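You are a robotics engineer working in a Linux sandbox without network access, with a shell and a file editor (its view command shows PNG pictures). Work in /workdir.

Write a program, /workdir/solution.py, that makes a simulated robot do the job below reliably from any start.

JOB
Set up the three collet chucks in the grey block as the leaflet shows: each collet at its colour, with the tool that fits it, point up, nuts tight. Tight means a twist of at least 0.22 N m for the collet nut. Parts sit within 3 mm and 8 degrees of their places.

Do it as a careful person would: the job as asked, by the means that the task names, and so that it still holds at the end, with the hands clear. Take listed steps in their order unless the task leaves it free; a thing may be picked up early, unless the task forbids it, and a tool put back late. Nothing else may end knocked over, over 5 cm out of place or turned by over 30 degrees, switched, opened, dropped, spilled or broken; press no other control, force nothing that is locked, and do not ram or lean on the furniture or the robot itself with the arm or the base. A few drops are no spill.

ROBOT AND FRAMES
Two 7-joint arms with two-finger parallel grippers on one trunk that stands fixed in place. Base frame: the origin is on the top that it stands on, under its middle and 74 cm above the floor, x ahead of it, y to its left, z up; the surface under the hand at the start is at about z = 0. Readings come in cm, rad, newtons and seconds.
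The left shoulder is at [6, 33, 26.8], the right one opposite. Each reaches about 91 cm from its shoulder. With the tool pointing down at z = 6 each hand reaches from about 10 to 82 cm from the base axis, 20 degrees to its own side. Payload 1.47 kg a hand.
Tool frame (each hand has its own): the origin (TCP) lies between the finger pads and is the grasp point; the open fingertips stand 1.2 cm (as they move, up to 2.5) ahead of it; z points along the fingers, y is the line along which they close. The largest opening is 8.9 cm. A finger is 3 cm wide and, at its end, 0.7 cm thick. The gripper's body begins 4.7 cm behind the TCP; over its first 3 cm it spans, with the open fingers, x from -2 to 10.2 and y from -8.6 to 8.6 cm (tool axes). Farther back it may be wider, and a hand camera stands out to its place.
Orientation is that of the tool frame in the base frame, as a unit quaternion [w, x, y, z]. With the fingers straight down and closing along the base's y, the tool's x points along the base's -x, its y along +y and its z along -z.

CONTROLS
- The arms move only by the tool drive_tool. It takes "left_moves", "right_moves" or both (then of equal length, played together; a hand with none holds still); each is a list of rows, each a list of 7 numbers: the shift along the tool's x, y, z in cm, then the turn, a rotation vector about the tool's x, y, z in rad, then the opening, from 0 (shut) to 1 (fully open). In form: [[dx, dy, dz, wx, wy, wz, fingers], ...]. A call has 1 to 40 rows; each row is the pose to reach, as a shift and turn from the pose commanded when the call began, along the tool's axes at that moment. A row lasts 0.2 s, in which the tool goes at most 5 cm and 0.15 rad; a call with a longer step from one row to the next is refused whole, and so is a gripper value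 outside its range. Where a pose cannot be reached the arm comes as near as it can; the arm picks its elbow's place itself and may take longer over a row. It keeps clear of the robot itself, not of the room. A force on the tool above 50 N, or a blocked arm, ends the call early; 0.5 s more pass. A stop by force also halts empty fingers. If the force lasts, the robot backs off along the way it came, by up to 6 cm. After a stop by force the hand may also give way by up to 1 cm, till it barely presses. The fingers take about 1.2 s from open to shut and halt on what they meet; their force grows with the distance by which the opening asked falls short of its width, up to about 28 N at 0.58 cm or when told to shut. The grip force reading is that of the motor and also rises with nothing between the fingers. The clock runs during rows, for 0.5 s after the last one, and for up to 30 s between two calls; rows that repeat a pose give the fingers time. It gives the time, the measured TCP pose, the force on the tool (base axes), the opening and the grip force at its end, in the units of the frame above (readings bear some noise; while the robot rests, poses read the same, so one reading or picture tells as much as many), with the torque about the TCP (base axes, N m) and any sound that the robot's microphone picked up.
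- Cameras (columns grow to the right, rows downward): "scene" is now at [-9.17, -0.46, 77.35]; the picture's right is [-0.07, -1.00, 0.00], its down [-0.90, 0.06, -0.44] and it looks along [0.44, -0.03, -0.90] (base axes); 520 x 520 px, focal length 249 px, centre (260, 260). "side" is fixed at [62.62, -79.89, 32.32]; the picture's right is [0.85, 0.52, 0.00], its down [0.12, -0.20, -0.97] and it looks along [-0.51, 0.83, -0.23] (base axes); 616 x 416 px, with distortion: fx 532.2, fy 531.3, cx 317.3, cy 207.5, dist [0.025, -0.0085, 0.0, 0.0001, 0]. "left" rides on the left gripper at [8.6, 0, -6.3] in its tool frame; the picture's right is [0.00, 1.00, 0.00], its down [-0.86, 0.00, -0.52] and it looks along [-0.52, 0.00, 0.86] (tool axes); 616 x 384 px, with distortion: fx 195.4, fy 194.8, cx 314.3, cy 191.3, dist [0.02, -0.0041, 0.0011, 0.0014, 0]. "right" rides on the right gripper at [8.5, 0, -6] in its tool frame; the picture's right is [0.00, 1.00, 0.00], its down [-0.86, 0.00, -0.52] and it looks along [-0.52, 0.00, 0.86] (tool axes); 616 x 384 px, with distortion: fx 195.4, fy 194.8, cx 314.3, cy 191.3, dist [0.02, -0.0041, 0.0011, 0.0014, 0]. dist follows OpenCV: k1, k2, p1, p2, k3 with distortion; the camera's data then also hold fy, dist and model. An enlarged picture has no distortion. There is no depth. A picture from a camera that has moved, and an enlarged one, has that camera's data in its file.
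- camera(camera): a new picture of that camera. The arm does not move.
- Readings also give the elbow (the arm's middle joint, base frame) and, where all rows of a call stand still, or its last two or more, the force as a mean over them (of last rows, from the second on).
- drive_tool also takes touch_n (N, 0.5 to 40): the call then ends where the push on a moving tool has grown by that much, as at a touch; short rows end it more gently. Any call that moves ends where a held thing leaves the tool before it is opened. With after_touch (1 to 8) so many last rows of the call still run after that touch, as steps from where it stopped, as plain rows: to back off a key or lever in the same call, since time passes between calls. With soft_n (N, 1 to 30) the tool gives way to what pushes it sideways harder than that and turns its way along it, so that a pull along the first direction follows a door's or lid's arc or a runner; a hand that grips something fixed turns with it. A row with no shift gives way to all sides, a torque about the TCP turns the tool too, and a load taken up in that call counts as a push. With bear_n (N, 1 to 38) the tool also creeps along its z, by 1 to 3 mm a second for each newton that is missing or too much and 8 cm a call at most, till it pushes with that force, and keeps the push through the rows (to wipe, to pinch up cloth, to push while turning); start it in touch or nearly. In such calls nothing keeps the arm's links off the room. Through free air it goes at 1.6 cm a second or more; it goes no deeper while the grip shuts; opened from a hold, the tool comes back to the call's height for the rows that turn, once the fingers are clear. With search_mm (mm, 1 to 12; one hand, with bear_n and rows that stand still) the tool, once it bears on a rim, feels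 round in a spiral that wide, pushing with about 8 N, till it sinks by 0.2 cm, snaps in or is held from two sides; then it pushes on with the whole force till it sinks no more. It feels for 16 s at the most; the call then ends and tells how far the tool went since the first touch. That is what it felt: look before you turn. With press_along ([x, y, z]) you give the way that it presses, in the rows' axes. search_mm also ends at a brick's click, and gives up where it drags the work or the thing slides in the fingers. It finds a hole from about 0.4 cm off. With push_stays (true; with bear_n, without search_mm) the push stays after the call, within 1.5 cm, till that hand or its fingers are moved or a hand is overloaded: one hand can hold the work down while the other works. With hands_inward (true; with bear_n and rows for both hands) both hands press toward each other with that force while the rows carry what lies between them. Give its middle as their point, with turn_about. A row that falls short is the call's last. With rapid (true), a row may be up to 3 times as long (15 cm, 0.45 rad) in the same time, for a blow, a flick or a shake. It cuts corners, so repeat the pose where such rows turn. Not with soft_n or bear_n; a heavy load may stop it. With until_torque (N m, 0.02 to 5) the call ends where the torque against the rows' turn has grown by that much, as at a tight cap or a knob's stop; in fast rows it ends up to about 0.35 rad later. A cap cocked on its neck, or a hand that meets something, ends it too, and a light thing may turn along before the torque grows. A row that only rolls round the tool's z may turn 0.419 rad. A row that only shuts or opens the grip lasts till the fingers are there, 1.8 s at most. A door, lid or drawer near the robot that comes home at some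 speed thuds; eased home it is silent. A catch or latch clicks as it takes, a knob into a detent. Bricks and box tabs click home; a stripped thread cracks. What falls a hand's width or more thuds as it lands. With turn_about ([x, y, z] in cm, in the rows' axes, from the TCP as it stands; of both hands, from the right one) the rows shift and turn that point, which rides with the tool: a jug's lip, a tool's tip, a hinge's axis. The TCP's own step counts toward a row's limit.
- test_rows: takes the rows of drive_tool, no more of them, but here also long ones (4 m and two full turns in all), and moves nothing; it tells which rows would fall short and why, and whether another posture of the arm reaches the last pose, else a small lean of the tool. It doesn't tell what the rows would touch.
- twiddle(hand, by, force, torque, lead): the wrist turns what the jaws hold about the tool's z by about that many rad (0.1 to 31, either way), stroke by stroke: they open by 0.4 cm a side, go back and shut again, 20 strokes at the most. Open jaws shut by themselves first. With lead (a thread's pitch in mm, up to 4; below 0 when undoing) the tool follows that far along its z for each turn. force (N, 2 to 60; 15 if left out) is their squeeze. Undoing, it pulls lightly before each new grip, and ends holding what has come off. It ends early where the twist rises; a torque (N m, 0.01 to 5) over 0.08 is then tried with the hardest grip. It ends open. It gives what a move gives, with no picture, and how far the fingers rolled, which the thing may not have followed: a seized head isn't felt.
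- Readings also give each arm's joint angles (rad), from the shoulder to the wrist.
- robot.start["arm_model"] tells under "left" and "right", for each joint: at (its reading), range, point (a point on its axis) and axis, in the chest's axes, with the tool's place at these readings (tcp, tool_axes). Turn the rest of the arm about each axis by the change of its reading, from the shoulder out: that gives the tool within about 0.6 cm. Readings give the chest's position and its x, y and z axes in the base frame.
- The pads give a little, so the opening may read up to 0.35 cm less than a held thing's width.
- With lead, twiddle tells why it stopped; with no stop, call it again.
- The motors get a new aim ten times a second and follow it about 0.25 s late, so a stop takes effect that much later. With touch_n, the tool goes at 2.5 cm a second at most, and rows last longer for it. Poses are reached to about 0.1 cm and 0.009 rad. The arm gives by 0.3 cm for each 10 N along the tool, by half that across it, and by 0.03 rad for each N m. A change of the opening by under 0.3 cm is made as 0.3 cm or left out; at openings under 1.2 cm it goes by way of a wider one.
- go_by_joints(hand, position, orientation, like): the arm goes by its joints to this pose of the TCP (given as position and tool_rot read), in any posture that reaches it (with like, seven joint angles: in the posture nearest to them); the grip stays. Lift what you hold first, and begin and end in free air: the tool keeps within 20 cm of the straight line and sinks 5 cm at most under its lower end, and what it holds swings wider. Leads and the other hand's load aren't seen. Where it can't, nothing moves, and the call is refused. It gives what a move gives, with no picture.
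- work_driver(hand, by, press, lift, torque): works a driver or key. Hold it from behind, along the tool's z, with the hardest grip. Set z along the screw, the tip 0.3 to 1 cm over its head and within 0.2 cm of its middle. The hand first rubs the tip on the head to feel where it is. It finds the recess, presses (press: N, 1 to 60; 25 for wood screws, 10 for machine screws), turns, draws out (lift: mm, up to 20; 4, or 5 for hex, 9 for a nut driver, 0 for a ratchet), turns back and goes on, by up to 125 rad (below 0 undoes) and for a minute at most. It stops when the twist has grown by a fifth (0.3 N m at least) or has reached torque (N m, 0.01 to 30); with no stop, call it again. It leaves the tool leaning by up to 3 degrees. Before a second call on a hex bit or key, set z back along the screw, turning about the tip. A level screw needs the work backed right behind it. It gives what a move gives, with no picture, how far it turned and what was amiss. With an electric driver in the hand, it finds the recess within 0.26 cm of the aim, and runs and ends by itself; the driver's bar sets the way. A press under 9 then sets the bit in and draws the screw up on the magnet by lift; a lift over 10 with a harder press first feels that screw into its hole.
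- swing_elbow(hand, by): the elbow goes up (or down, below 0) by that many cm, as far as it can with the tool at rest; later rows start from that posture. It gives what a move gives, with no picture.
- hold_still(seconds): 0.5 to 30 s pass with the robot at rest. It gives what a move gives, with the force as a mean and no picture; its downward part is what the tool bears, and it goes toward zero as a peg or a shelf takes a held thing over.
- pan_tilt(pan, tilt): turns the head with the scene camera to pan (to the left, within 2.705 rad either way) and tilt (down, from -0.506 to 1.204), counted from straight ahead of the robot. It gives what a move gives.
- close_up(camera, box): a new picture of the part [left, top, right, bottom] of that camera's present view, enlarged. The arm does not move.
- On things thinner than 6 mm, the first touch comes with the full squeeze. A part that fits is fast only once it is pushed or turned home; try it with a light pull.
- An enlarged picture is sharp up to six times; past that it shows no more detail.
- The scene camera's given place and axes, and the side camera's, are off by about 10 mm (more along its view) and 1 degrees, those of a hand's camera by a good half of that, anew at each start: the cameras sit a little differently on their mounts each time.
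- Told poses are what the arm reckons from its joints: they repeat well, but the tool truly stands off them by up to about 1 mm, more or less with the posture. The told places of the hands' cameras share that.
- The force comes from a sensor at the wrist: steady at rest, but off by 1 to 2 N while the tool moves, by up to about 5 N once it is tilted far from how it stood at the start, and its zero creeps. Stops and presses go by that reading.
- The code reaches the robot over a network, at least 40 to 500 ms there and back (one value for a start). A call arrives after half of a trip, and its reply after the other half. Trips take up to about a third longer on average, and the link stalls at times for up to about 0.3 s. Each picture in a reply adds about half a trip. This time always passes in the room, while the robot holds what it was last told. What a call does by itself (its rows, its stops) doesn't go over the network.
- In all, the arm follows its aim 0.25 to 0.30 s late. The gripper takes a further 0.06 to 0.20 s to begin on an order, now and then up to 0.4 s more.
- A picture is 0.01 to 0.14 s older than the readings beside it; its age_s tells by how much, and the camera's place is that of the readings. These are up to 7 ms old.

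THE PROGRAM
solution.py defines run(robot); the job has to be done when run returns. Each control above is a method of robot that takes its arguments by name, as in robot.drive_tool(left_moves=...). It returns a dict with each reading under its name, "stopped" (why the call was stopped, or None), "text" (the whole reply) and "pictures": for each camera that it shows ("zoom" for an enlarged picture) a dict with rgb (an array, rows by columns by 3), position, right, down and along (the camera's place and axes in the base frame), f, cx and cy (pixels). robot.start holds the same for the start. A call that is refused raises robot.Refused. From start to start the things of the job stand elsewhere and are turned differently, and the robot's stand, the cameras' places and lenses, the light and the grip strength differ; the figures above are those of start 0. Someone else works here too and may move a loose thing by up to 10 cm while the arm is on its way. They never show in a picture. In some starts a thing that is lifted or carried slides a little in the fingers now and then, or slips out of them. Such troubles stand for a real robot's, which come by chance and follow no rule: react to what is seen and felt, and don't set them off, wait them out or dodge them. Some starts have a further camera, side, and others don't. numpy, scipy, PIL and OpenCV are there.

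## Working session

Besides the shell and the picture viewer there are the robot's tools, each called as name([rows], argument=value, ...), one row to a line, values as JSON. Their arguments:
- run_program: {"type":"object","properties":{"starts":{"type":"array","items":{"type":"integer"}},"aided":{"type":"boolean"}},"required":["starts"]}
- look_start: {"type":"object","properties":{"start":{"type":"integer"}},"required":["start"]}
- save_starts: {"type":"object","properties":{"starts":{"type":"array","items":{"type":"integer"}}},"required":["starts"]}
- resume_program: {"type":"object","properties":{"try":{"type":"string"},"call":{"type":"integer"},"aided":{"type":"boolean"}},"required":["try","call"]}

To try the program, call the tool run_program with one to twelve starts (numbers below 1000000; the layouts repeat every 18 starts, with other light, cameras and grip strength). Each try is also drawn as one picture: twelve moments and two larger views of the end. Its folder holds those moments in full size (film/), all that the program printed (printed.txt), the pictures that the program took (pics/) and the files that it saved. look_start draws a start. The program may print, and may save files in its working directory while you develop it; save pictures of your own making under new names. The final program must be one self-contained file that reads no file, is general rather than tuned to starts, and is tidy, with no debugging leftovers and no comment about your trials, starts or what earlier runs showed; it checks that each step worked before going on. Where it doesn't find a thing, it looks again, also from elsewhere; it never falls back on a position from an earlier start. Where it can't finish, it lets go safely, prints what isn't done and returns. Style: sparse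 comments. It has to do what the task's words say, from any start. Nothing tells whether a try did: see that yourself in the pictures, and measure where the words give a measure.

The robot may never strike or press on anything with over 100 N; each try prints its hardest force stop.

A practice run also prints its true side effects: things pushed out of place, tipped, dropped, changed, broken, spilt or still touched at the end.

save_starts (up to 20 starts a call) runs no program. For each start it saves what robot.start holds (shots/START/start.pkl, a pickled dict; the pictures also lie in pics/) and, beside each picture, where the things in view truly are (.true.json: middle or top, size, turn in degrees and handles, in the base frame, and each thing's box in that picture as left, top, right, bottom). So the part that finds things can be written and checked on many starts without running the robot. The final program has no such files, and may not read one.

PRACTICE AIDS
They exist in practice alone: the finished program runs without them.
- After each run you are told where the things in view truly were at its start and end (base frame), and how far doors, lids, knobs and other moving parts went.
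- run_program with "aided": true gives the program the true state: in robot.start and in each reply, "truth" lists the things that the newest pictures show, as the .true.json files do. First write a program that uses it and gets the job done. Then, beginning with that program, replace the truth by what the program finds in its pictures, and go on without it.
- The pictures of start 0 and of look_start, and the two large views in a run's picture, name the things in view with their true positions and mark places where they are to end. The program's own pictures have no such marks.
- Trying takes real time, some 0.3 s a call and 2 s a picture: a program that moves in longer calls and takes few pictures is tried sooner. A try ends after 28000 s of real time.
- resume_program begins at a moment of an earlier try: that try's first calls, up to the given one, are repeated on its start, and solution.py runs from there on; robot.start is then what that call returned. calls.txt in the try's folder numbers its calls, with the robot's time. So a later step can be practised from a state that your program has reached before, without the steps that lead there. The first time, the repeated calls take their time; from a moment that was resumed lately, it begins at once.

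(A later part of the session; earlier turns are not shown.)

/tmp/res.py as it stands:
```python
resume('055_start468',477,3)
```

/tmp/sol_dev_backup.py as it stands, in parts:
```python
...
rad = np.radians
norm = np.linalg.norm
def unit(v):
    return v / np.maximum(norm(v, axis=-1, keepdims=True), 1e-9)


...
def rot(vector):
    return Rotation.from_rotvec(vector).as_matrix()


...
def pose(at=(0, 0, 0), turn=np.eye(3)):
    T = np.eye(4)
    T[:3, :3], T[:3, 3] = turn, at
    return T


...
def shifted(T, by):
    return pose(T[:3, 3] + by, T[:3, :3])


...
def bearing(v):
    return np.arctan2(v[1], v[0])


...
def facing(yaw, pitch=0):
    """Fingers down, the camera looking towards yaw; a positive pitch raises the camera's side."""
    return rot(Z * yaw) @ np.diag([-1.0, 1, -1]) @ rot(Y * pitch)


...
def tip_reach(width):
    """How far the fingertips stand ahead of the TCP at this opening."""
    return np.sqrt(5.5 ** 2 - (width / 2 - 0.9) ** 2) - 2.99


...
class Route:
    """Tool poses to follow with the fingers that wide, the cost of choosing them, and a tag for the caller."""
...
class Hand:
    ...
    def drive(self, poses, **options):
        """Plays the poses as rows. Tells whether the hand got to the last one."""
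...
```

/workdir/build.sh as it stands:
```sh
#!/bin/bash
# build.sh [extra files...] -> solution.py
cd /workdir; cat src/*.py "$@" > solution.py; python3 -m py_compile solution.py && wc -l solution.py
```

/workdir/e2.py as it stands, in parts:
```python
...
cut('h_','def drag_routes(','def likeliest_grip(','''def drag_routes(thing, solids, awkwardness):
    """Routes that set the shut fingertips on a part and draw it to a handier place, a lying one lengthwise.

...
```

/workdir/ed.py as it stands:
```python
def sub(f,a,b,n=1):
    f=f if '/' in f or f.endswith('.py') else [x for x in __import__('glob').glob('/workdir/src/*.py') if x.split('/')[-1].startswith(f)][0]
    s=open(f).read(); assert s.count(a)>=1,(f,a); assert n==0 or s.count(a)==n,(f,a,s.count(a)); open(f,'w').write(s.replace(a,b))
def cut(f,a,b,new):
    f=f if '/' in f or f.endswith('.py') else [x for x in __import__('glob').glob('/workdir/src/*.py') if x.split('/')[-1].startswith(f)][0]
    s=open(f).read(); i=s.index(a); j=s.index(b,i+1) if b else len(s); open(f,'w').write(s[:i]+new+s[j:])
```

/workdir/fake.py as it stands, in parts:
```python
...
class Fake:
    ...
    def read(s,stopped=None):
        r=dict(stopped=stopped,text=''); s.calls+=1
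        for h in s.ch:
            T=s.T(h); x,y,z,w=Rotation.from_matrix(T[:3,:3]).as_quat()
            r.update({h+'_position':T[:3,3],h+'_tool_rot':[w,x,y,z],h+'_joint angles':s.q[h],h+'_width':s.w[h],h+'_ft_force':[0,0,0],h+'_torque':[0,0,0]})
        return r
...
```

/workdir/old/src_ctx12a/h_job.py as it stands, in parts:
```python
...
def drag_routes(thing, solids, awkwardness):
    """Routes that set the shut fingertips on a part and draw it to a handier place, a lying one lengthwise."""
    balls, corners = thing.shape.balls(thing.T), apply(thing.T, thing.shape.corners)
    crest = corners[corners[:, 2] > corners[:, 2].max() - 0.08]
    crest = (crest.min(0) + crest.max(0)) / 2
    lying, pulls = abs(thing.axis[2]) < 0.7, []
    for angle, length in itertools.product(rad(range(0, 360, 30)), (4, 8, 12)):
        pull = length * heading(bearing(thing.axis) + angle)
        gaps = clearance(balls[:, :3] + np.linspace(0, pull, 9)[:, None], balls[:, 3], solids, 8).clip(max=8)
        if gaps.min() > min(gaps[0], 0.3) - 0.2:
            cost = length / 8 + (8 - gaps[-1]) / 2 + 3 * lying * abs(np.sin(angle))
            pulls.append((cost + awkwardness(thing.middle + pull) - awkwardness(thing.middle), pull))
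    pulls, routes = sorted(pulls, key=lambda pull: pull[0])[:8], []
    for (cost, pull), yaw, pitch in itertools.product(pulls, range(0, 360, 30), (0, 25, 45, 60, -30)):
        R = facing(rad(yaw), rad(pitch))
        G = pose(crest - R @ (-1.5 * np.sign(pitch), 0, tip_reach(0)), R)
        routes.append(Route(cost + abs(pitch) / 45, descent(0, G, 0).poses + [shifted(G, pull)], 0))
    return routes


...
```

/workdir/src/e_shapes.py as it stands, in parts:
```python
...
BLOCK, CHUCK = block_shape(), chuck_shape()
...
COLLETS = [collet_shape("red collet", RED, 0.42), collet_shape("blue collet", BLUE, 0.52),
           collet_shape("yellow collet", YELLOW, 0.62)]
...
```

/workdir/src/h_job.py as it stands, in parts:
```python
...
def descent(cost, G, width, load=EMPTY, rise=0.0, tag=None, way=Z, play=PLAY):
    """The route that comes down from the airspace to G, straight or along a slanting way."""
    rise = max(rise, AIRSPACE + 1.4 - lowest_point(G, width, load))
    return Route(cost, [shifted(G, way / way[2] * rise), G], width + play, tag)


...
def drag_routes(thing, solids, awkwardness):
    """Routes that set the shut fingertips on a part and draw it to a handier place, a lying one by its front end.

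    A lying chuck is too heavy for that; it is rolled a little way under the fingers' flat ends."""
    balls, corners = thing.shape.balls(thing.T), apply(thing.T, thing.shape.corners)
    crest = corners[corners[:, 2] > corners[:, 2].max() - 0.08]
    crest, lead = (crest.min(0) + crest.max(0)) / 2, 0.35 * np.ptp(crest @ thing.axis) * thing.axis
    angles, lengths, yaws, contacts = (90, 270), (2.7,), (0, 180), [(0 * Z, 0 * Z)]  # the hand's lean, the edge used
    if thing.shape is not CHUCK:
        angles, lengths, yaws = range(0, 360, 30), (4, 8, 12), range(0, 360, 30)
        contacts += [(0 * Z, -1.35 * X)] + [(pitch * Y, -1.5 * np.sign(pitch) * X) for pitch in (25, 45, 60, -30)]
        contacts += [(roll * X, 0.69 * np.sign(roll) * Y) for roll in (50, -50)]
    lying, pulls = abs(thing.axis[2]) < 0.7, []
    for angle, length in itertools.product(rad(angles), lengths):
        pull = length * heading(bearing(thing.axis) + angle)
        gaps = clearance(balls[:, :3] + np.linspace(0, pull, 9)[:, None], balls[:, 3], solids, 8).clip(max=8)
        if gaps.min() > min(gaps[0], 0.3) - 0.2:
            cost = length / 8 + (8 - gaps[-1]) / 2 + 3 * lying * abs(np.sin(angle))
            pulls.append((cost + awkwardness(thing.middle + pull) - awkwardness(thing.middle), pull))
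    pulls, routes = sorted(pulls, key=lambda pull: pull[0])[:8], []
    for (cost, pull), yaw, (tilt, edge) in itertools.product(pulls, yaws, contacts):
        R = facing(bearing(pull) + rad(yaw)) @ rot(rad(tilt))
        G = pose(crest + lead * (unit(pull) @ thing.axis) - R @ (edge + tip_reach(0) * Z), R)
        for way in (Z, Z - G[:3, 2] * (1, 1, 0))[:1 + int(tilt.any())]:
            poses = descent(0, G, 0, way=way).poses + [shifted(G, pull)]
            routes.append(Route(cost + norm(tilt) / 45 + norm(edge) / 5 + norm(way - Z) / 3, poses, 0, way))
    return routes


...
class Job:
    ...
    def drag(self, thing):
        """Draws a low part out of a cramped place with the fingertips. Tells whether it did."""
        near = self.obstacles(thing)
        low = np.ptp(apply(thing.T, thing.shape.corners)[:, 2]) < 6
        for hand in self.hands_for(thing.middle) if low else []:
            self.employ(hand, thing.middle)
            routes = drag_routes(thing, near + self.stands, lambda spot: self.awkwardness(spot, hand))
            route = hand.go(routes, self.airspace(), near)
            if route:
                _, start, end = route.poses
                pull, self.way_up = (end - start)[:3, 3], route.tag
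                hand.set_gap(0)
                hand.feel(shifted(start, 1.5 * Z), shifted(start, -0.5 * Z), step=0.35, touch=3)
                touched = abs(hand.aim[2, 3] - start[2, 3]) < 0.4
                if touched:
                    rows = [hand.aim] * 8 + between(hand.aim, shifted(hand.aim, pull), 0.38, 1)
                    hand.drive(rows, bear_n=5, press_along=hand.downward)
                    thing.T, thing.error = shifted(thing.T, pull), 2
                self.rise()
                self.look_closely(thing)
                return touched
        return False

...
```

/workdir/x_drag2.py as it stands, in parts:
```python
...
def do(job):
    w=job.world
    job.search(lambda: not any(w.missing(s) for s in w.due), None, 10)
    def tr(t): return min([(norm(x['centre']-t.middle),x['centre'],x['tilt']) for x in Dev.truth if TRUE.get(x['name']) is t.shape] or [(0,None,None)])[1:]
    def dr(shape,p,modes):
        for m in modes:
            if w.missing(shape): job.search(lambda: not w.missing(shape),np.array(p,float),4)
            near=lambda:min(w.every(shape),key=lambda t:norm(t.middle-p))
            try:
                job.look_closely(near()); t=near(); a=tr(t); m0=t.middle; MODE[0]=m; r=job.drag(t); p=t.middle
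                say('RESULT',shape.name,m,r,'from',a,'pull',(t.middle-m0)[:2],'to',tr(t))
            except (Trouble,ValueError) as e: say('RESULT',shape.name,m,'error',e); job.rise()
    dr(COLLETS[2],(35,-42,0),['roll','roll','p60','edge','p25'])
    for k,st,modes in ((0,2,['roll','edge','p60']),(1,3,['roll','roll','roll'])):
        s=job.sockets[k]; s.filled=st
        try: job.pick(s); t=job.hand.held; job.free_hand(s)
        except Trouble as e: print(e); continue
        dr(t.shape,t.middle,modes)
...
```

```bash
cd /workdir && python3 - <<'E'
from ed import *
sub('h','''    for (cost, pull), yaw, (tilt, edge) in itertools.product(pulls, yaws, contacts):
        R = facing(bearing(pull) + rad(yaw)) @ rot(rad(tilt))
        G = pose(crest + lead * (unit(pull) @ thing.axis) - R @ (edge + tip_reach(0) * Z), R)
        for way in (Z, Z - G[:3, 2] * (1, 1, 0))[:1 + int(tilt.any())]:
            poses = descent(0, G, 0, way=way).poses + [shifted(G, pull)]
            routes.append(Route(cost + norm(tilt) / 45 + norm(edge) / 5 + norm(way - Z) / 3, poses, 0, way))
''','''    for (cost, pull), yaw, (tilt, edge), front in itertools.product(pulls, yaws, contacts, range(1 + int(lying))):
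        R = facing(bearing(pull) + rad(yaw)) @ rot(rad(tilt))
        G = pose(crest + front * lead * (unit(pull) @ thing.axis) - R @ (edge + tip_reach(0) * Z), R)
        cost += norm(tilt) / 45 + norm(edge) / 2 + front
        for way in (Z, Z - G[:3, 2] * (1, 1, 0))[:1 + int(tilt.any())]:
            routes.append(Route(cost + norm(way - Z) / 3, descent(0, G, 0, way=way).poses + [shifted(G, pull)], 0, way))
''')
sub('h','''draw it to a handier place, a lying one by its front end.''','''draw it to a handier place, a lying one lengthwise.''')
sub('x_drag2.py',"['roll','roll','p60','edge','p25'])","['roll','p25','p60','p45','roll','flat','p30'])")
sub('x_drag2.py',"((0,2,['roll','edge','p60']),(1,3,['roll','roll','roll']))","()")
E
./build.sh dev.py x_drag2.py; awk 'length>120' src/*.py
```

```text
2414 solution.py
```

run_program(starts=[490], aided=true)

```text
start 490: the program ran to its end; ended at 326 s after 126 calls; force stops 0; side effects: none; picture: runs/059_start490/film.png
truly, at the start (base frame, cm): collet chuck middle [47.1, 5.4, 4.8], turned 158.0 degrees; red collet middle [13.0, -49.7, 1.7], turned -122.0 degrees; gold drill middle [44.3, -54.2, 4.9], turned -103.0 degrees; collet chuck middle [28.6, 5.1, 2.2], turned -72.0 degrees; blue collet middle [35.0, -56.5, 1.7], turned 89.0 degrees; silver reamer middle [43.2, -58.9, 4.9], turned -103.0 degrees; collet chuck middle [26.4, -4.9, 2.2], turned 56.0 degrees; yellow collet middle [34.8, -41.6, 1.7], turned 64.0 degrees; black tap middle [45.3, -49.5, 4.9], turned -103.0 degrees; collet nut middle [17.5, -39.9, 1.0], turned -19.0 degrees; collet nut middle [31.9, -50.6, 1.0], turned -83.0 degrees; collet nut middle [40.4, -66.3, 1.0], turned -118.0 degrees; collet chuck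 leaflet middle [57.6, -23.9, 13.3], turned -92.0 degrees; chuck carrier block middle [17.9, 7.5, 2.7], turned -68.0 degrees; drill block middle [44.3, -54.2, 1.5], turned -103.0 degrees
truly, at the end (base frame, cm): collet chuck middle [47.1, 5.4, 4.8], turned 158.0 degrees; red collet middle [13.0, -49.7, 1.7], turned -122.0 degrees; gold drill middle [44.3, -54.2, 4.9], turned -103.0 degrees; collet chuck middle [28.6, 5.1, 2.2], turned -72.0 degrees; blue collet middle [35.0, -56.5, 1.7], turned 89.0 degrees; silver reamer middle [43.2, -58.9, 4.9], turned -103.0 degrees; collet chuck middle [26.4, -4.9, 2.2], turned 56.0 degrees; yellow collet middle [37.1, -39.7, 1.0], turned 148.0 degrees; black tap middle [45.3, -49.5, 4.9], turned -103.0 degrees; collet nut middle [17.5, -39.9, 1.0], turned -19.0 degrees; collet nut middle [31.9, -50.6, 1.0], turned -83.0 degrees; collet nut middle [40.4, -66.3, 1.0], turned -118.0 degrees
Not done: chuck at red, red collet at red, gold drill at red, nut at red, chuck at blue, blue collet at blue, silver reamer at blue, nut at blue, chuck at yellow, yellow collet at yellow, black tap at yellow, nut at yellow, tightening at red, tightening at blue, tightening at yellow.
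```

```bash
cd /workdir && grep "RESULT\|!!\|STOPPED" runs/059_start490/say.txt | cut -c1-200
```

```text
[35 p8 64s] RESULT yellow collet roll True from ([34.8, -41.6, 1.7], 0) pull [4.   6.93] to ([37.1, -39.9, 1.0], 90)
[49 p10 87s] RESULT yellow collet p25 True from ([37.1, -39.9, 1.0], 90) pull [4.39 6.69] to ([41.2, -33.2, 1.0], 90)
[68 p12 114s] RESULT yellow collet p60 True from ([41.2, -33.2, 1.0], 90) pull [-4.35 -6.72] to ([37.1, -39.7, 1.0], 90)
[81 p14 137s] RESULT yellow collet p45 True from ([37.1, -39.7, 1.0], 90) pull [4.11 6.86] to ([41.1, -33.0, 1.0], 90)
[97 p16 163s] RESULT yellow collet roll True from ([41.1, -33.0, 1.0], 90) pull [-3.99 -6.94] to ([37.1, -39.9, 1.0], 90)
[111 p18 190s] RESULT yellow collet flat True from ([37.1, -39.9, 1.0], 90) pull [4.06 6.89] to ([41.0, -33.0, 1.0], 90)
[124 p20 213s] RESULT yellow collet p30 True from ([41.0, -33.0, 1.0], 90) pull [-4.13 -6.85] to ([37.1, -39.7, 1.0], 90)
[126 p20 215s] !! Not done: chuck at red, red collet at red, gold drill at red, nut at red, chuck at blue, blue collet at blue, silver reamer at blue, nut at blue, chuck at yellow, yellow collet at ye
```

```bash
cd /workdir && cp src/h_job.py /tmp/h_job_before_chuck.py && python3 - <<'E'
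from ed import *
sub('h','''draw it to a handier place, a lying one lengthwise.

    A lying chuck is too heavy for that; it is rolled a little way under the fingers' flat ends."""''','''draw it to a handier place, a lying one lengthwise."""''')
cut('h','    angles, lengths, yaws, contacts = (90, 270)','    lying, pulls = abs','''    contacts = [(0 * Z, 0 * Z), (0 * Z, -1.35 * X)]  # how the hand leans, and which edge of the fingertips touches
    contacts += [(pitch * Y, -1.5 * np.sign(pitch) * X) for pitch in (25, 45, 60, -30)]
    contacts += [(roll * X, 0.69 * np.sign(roll) * Y) for roll in (50, -50)]
''')
sub('h','itertools.product(rad(angles), lengths)','itertools.product(rad(range(0, 360, 30)), (4, 8, 12))')
sub('h','''    for (cost, pull), yaw, (tilt, edge), front in itertools.product(pulls, yaws, contacts, range(1 + int(lying))):
''','''    for (cost, pull), yaw, (tilt, edge), front in itertools.product(pulls, range(0, 360, 30), contacts, {0, lying}):
''')
sub('h',"lying, pulls = abs(thing.axis[2]) < 0.7, []","lying, pulls = int(abs(thing.axis[2]) < 0.7), []")
sub('h',"hand.drive(rows, bear_n=5, press_along=hand.downward)","hand.drive(rows, bear_n=16 if thing.shape is CHUCK else 5, press_along=hand.downward)")
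sub('x_drag2.py',"dr(COLLETS[2],(35,-42,0),['roll','p25','p60','p45','roll','flat','p30'])","dr(CHUCK,(28,5,0),['flat','roll','p45']); dr(CHUCK,(26,-5,0),['roll','p60','flat'])")
E
./build.sh dev.py x_drag2.py; awk 'length>120' src/*.py
```

```text
2410 solution.py
```

run_program(starts=[490], aided=true)

```text
start 490: the program ran to its end; ended at 291 s after 108 calls; force stops 1, the hardest at 50 N; side effects: none; picture: runs/060_start490/film.png
truly, at the start (base frame, cm): collet chuck middle [47.1, 5.4, 4.8], turned 158.0 degrees; red collet middle [13.0, -49.7, 1.7], turned -122.0 degrees; gold drill middle [44.3, -54.2, 4.9], turned -103.0 degrees; collet chuck middle [28.6, 5.1, 2.2], turned -72.0 degrees; blue collet middle [35.0, -56.5, 1.7], turned 89.0 degrees; silver reamer middle [43.2, -58.9, 4.9], turned -103.0 degrees; collet chuck middle [26.4, -4.9, 2.2], turned 56.0 degrees; yellow collet middle [34.8, -41.6, 1.7], turned 64.0 degrees; black tap middle [45.3, -49.5, 4.9], turned -103.0 degrees; collet nut middle [17.5, -39.9, 1.0], turned -19.0 degrees; collet nut middle [31.9, -50.6, 1.0], turned -83.0 degrees; collet nut middle [40.4, -66.3, 1.0], turned -118.0 degrees; collet chuck leaflet middle [57.6, -23.9, 13.3], turned -92.0 degrees; chuck carrier block middle [17.9, 7.5, 2.7], turned -68.0 degrees; drill block middle [44.3, -54.2, 1.5], turned -103.0 degrees
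truly, at the end (base frame, cm): collet chuck middle [54.2, 6.6, 2.2], turned 67.0 degrees; red collet middle [13.0, -49.7, 1.7], turned -122.0 degrees; gold drill middle [44.3, -54.2, 4.9], turned -103.0 degrees; collet chuck middle [27.0, 5.1, 2.3], turned -91.0 degrees; blue collet middle [35.0, -56.5, 1.7], turned 89.0 degrees; silver reamer middle [43.2, -58.9, 4.9], turned -103.0 degrees; collet chuck middle [28.4, -1.7, 2.2], turned 20.0 degrees; yellow collet middle [34.8, -41.6, 1.7], turned 64.0 degrees; black tap middle [45.3, -49.5, 4.9], turned -103.0 degrees; collet nut middle [17.5, -39.9, 1.0], turned -19.0 degrees; collet nut middle [31.9, -50.6, 1.0], turned -83.0 degrees; collet nut middle [40.4, -66.3, 1.0], turned -118.0 degrees
Not done: chuck at red, red collet at red, gold drill at red, nut at red, chuck at blue, blue collet at blue, silver reamer at blue, nut at blue, chuck at yellow, yellow collet at yellow, black tap at yellow, nut at yellow, tightening at red, tightening at blue, tightening at yellow.
```

```bash
cd /workdir && grep "RESULT\|!!\|STOPPED\| feel\|go drag" runs/060_start490/say.txt | cut -c1-200
```

```text
[28 p7 52s] go drag right [37.9  5.3  7.4] yaw -89 pitch 0 cost 3.8
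[30 p7 56s]  feel False tcp [29.91  5.3   7.32] foot None F [-0.4, 0.3, 1.1] w 0.0
[36 p8 69s] RESULT chuck flat True from ([28.6, 5.1, 2.2], 74) pull [8.   0.08] to ([28.3, 5.1, 2.3], 90)
[41 p9 79s] go drag right [38.4  6.1  6.7] yaw -59 pitch 0 cost 3.9
[43 p9 83s]  feel False tcp [30.44  5.97  6.55] foot None F [1.3, 0.3, 1.2] w 0.0
[49 p10 96s] RESULT chuck roll True from ([28.3, 5.1, 2.3], 90) pull [8.   0.18] to ([27.0, 5.0, 2.2], 81)
[54 p11 103s] go drag right [37.2  5.3  7.6] yaw 1 pitch 45 cost 2.0
[56 p11 106s]  feel False tcp [29.3   5.14  7.54] foot None F [1.2, -0.1, 1.8] w 0.0
[62 p12 118s] RESULT chuck p45 True from ([27.0, 5.0, 2.2], 81) pull [8.   0.16] to ([27.0, 5.1, 2.3], 90)
[68 p13 127s] go drag right [35.8 -9.7  7. ] yaw -140 pitch 0 cost 5.4
[70 p13 131s]  feel False tcp [28.27 -6.94  6.84] foot None F [0.7, 0.1, 1.6] w 0.0
[76 p14 145s] RESULT chuck roll True from ([26.4, -4.9, 2.2], 74) pull [ 7.51 -2.75] to ([27.7, -2.6, 2.2], 74)
[84 p15 159s] go drag right [36.  -8.8  7.5] yaw -59 pitch 60 cost 5.4
[86 p15 162s]  feel False tcp [28.97 -4.87  7.41] foot None F [1.3, 0.9, 0.4] w 0.0
[92 p16 175s] RESULT chuck p60 True from ([27.7, -2.6, 2.2], 74) pull [ 6.98 -3.91] to ([28.2, -2.6, 2.3], 90)
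[98 p17 186s] go drag right [35.7 -7.6  7. ] yaw -151 pitch 0 cost 4.7
[100 p17 190s]  feel False tcp [28.83 -3.55  6.99] foot None F [0.2, 0.3, 0.4] w 0.0
[101 p17 193s] STOPPED drive_tool stopped in row 16 (right hand): the force on the tool passed its limit at 50 N (the readings are from after the stop); the commanded pose is now the measured one 8.89
[106 p18 201s] RESULT chuck flat True from ([28.2, -2.6, 2.3], 90) pull [ 6.88 -4.09] to ([28.4, -1.7, 2.2], 74)
[108 p18 205s] !! Not done: chuck at red, red collet at red, gold drill at red, nut at red, chuck at blue, blue collet at blue, silver reamer at blue, nut at blue, chuck at yellow, yellow collet at ye
```

```bash
cd /workdir && cp /tmp/h_job_before_chuck.py src/h_job.py && sed -n '/^def drag_routes/,/^def likeliest/p' src/h_job.py && export OMP_NUM_THREADS=1 OPENBLAS_NUM_THREADS=1; ./build.sh; awk 'length>120' solution.py; python3 t11.py 1 "[2,3,10,11,13,18,26]"; python3 t11.py 0 "[13,26,27]" v | cut -c1-150 | head -70
```

```text
def drag_routes(thing, solids, awkwardness):
    """Routes that set the shut fingertips on a part and draw it to a handier place, a lying one lengthwise.

    A lying chuck is too heavy for that; it is rolled a little way under the fingers' flat ends."""
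    balls, corners = thing.shape.balls(thing.T), apply(thing.T, thing.shape.corners)
    crest = corners[corners[:, 2] > corners[:, 2].max() - 0.08]
    crest, lead = (crest.min(0) + crest.max(0)) / 2, 0.35 * np.ptp(crest @ thing.axis) * thing.axis
    angles, lengths, yaws, contacts = (90, 270), (2.7,), (0, 180), [(0 * Z, 0 * Z)]  # the hand's lean, the edge used
    if thing.shape is not CHUCK:
        angles, lengths, yaws = range(0, 360, 30), (4, 8, 12), range(0, 360, 30)
        contacts += [(0 * Z, -1.35 * X)] + [(pitch * Y, -1.5 * np.sign(pitch) * X) for pitch in (25, 45, 60, -30)]
        contacts += [(roll * X, 0.69 * np.sign(roll) * Y) for roll in (50, -50)]
    lying, pulls = abs(thing.axis[2]) < 0.7, []
    for angle, length in itertools.product(rad(angles), lengths):
        pull = length * heading(bearing(thing.axis) + angle)
        gaps = clearance(balls[:, :3] + np.linspace(0, pull, 9)[:, None], balls[:, 3], solids, 8).clip(max=8)
        if gaps.min() > min(gaps[0], 0.3) - 0.2:
            cost = length / 8 + (8 - gaps[-1]) / 2 + 3 * lying * abs(np.sin(angle))
            pulls.append((cost + awkwardness(thing.middle + pull) - awkwardness(thing.middle), pull))
    pulls, routes = sorted(pulls, key=lambda pull: pull[0])[:8], []
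    for (cost, pull), yaw, (tilt, edge), front in itertools.product(pulls, yaws, contacts, range(1 + int(lying))):
        R = facing(bearing(pull) + rad(yaw)) @ rot(rad(tilt))
        G = pose(crest + front * lead * (unit(pull) @ thing.axis) - R @ (edge + tip_reach(0) * Z), R)
        cost += norm(tilt) / 45 + norm(edge) / 2 + front
        for way in (Z, Z - G[:3, 2] * (1, 1, 0))[:1 + int(tilt.any())]:
            routes.append(Route(cost + norm(way - Z) / 3, descent(0, G, 0, way=way).poses + [shifted(G, pull)], 0, way))
    return routes


def likeliest_grip(believed, seen, length, eye, pivot):
2238 solution.py
FAIL seed 10 layout 13 yellow collet at [ 6.9 -3.2] yaw 49 near stand 1.2 drags 0 52s
FAIL seed 18 layout 16 blue collet at [ 18.4 -20.7] yaw 49 near nut 0.0 drags 7 17s
ok 5 of 7 with drags 5
FAIL seed 13 layout 16 chuck at [25.   8.2] yaw 350 near chuck carrier 0.0 drags 1 7s
    == pick yellow chuck
    !! go drag right [25.8  5.4  7.3] yaw -100 pitch 0 cost 8.1 J6 0.8 0.2s
    go look right [31.3  5.5 20.1] yaw -0 pitch 15 cost 0.9 J6 1.2 0.3s
    DRAG True chuck [25.02  8.22  2.21] [24.56  5.56  2.21]
    !! yellow: the chuck could not be gripped where it was
    == pick yellow chuck
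    !! go drag right FAILED 0 0.0s
    !! go drag left FAILED 0 0.0s
    DRAG False chuck [24.56  5.56  2.21] [24.56  5.56  2.21]
    !! forget chuck
    !! yellow: the chuck could not be gripped where it was
    == pick yellow chuck
    !! go drag left FAILED 0 0.0s
    !! go drag right FAILED 0 0.0s
    DRAG False chuck [24.56  5.56  2.21] [24.56  5.56  2.21]
    !! forget chuck
    !! yellow: the chuck could not be gripped where it was
    == pick yellow chuck
    !! go drag right FAILED 0 0.0s
    !! go drag left FAILED 0 0.0s
    DRAG False chuck [24.56  5.56  2.21] [24.56  5.56  2.21]
    !! forget chuck
    !! yellow: the chuck could not be gripped where it was
    == pick yellow chuck
    !! go drag left FAILED 0 0.0s
    !! go drag right FAILED 0 0.0s
    DRAG False chuck [24.56  5.56  2.21] [24.56  5.56  2.21]
    !! forget chuck
    !! yellow: the chuck could not be gripped where it was
    == pick yellow chuck
    !! go drag right FAILED 0 0.0s
    !! go drag left FAILED 0 0.0s
    DRAG False chuck [24.56  5.56  2.21] [24.56  5.56  2.21]
    !! forget chuck
    !! yellow: the chuck could not be gripped where it was
    == pick yellow chuck
    !! go drag left FAILED 0 0.0s
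    !! go drag right FAILED 0 0.0s
    DRAG False chuck [24.56  5.56  2.21] [24.56  5.56  2.21]
    !! forget chuck
FAIL seed 26 layout 15 chuck at [33.   3.3] yaw 89 near grey block 0.0 drags 1 7s
    == pick blue chuck
    !! go drag right [35.7  4.5  7.3] yaw -1 pitch 0 cost 7.0 J6 0.8 0.2s
    go look right [35.8  0.3 21.6] yaw -90 pitch 0 cost 1.6 J6 1.1 0.3s
    DRAG True chuck [33.01  3.33  2.21] [35.71  3.29  2.21]
    !! blue: the chuck could not be gripped where it was
    == pick blue chuck
    !! go drag right FAILED 0 0.0s
    !! go drag left FAILED 0 0.0s
    DRAG False chuck [35.71  3.29  2.21] [35.71  3.29  2.21]
    DRAG False chuck [40.9  8.   4.8] [40.9  8.   4.8]
    !! forget chuck
    !! blue: the chuck could not be gripped where it was
    == pick blue chuck
    !! go drag left FAILED 0 0.0s
    !! go drag right FAILED 0 0.0s
    DRAG False chuck [35.71  3.29  2.21] [35.71  3.29  2.21]
    DRAG False chuck [40.9  8.   4.8] [40.9  8.   4.8]
    !! forget chuck
    !! blue: the chuck could not be gripped where it was
    == pick blue chuck
    !! go drag right FAILED 0 0.0s
    !! go drag left FAILED 0 0.0s
    DRAG False chuck [35.71  3.29  2.21] [35.71  3.29  2.21]
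    DRAG False chuck [40.9  8.   4.8] [40.9  8.   4.8]
    !! forget chuck
    !! blue: the chuck could not be gripped where it was
    == pick blue chuck
    !! go drag left FAILED 0 0.0s
```

```bash
cd /workdir && ls && cp -r src old/src_ctx14b && ./build.sh && wc -l solution.py && python3 -c "import ast;ast.parse(open('solution.py').read())" && grep -n "#" solution.py | head -100
```

```text
__pycache__
build.sh
cal.pkl
cb.pkl
cb.py
chk.sh
col.pkl
d1.py
d2.py
dbg.py
dev.py
dev_old.py
e1.py
e2.py
ed.py
fake.py
fing.pkl
fp.py
g1.py
g10.py
g11.py
g12.py
g13.py
g14.py
g15.py
g16.py
g2.py
g3.py
g4.py
g5.py
g6.py
g7.py
g8.py
g9.py
held.py
lf.py
lf2.py
lf3.py
lg.py
lie.py
logmont.py
lst.py
m0.py
m1.py
m1b.py
m2.py
m3.py
mg.py
mg2.py
mg3.py
mgs.sh
mont.py
mounts.pkl
mr.py
nb.py
nb2.py
nb3.py
nb4.py
nb5.py
off.py
old
only_survey.py
pics
pm.py
q.py
rb.pkl
rb.py
rb0.py
rb2.py
rb3.pkl
rb3.py
rb4.py
rb5.py
rb6.py
rb_neg.pkl
rb_pos.pkl
res.sh
rk.py
rk2.py
ro.py
rp.py
runs
s1.py
s2.py
s3.py
sab.py
sb.py
sb2.pkl
sb2.py
sh.py
shots
solution.py
src
start0
t1.py
t10.py
t11.py
t12.py
t2.py
t3.py
t4.py
t5.py
t6.py
t7.py
t8.py
t9.py
tb.py
u1.py
u2.py
u3.py
u4.py
v
x_304.py
x_base.py
x_drag.py
x_drag2.py
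x_probe.py
x_roll.py
2238 solution.py
2238 solution.py
15:# ---------------------------------------------------------------- poses and solids
140:# ---------------------------------------------------------------- the robot's shape
238:# ---------------------------------------------------------------- planning an arm's moves
241:Stance = namedtuple("Stance", "T q width load")  # load: balls that cover what is held, in the tool frame
242:Plan = namedtuple("Plan", "cost route way q")  # way: the poses up to the route (None: by joints); q: the posture there
472:# ---------------------------------------------------------------- moving a hand
626:# ---------------------------------------------------------------- pictures
797:# ---------------------------------------------------------------- what the things look like
938:LEAFLET_FOOT = np.array([(x, y, z) for y in np.linspace(-20.5, 20.5, 30)  # just before the sheet and just on it
951:# ---------------------------------------------------------------- fitting shapes to pictures
1153:# gain: the area (cm2) explained; share: of a full match; seen, bare: shares in view and showing the table
1226:# ---------------------------------------------------------------- keeping track of the things
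1238:    faint = property(lambda self: self.upright and self.shape.key == GLINT)  # it mirrors the table; only its tip glints
1518:# ---------------------------------------------------------------- planning looks and grips
1520:AIRSPACE = 10.0  # hands travel above this, since loose things may have been moved
1521:PLAY = 1.6  # how much wider than a part the fingers open
1523:NUT_TIGHT = 9.57  # height of a tight nut's foot
1524:ON_KEYS = 0.88  # how far above its seat a chuck stands on the keys
1525:TWIST, THREAD_PITCH = 0.35, 1.5  # N m, mm
1527:# seat and entry: heights of the part's foot when it is home and when it begins to go in; drop: how far it may fall home
1529:# the fingers end at low along the part, which is that wide between the levels in span
1659:    angles, lengths, yaws, contacts = (90, 270), (2.7,), (0, 180), [(0 * Z, 0 * Z)]  # the hand's lean, the edge used
1706:# ---------------------------------------------------------------- the job
1738:    # -- getting about
1784:    # -- looking
1846:    # -- taking up and setting down
2042:    # -- putting in
2235:    except Exception as trouble:  # whatever went wrong, the hands still let go and withdraw
```

```bash
cd /workdir; cat chk.sh; cat build.sh; cat res.sh
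```

```text
#!/bin/bash
# chk.sh RUN : troubles of each start
for d in /workdir/runs/$1_start*; do echo "== $(basename $d) $(tail -1 $d/say.txt | cut -c1-30)"; grep -E "!!|STOPPED|REFUSED|DRAG|SEARCH|sound|TEST" $d/say.txt | grep -v "torque asked\|All three" | cut -c1-${2:-130}; done
#!/bin/bash
# build.sh [extra files...] -> solution.py
cd /workdir; cat src/*.py "$@" > solution.py; python3 -m py_compile solution.py && wc -l solution.py
#!/bin/bash
# res.sh RUN CALL FILLS
echo "resume('$1',$2,$3)" > /tmp/res.py; ./build.sh dev.py /tmp/res.py
```

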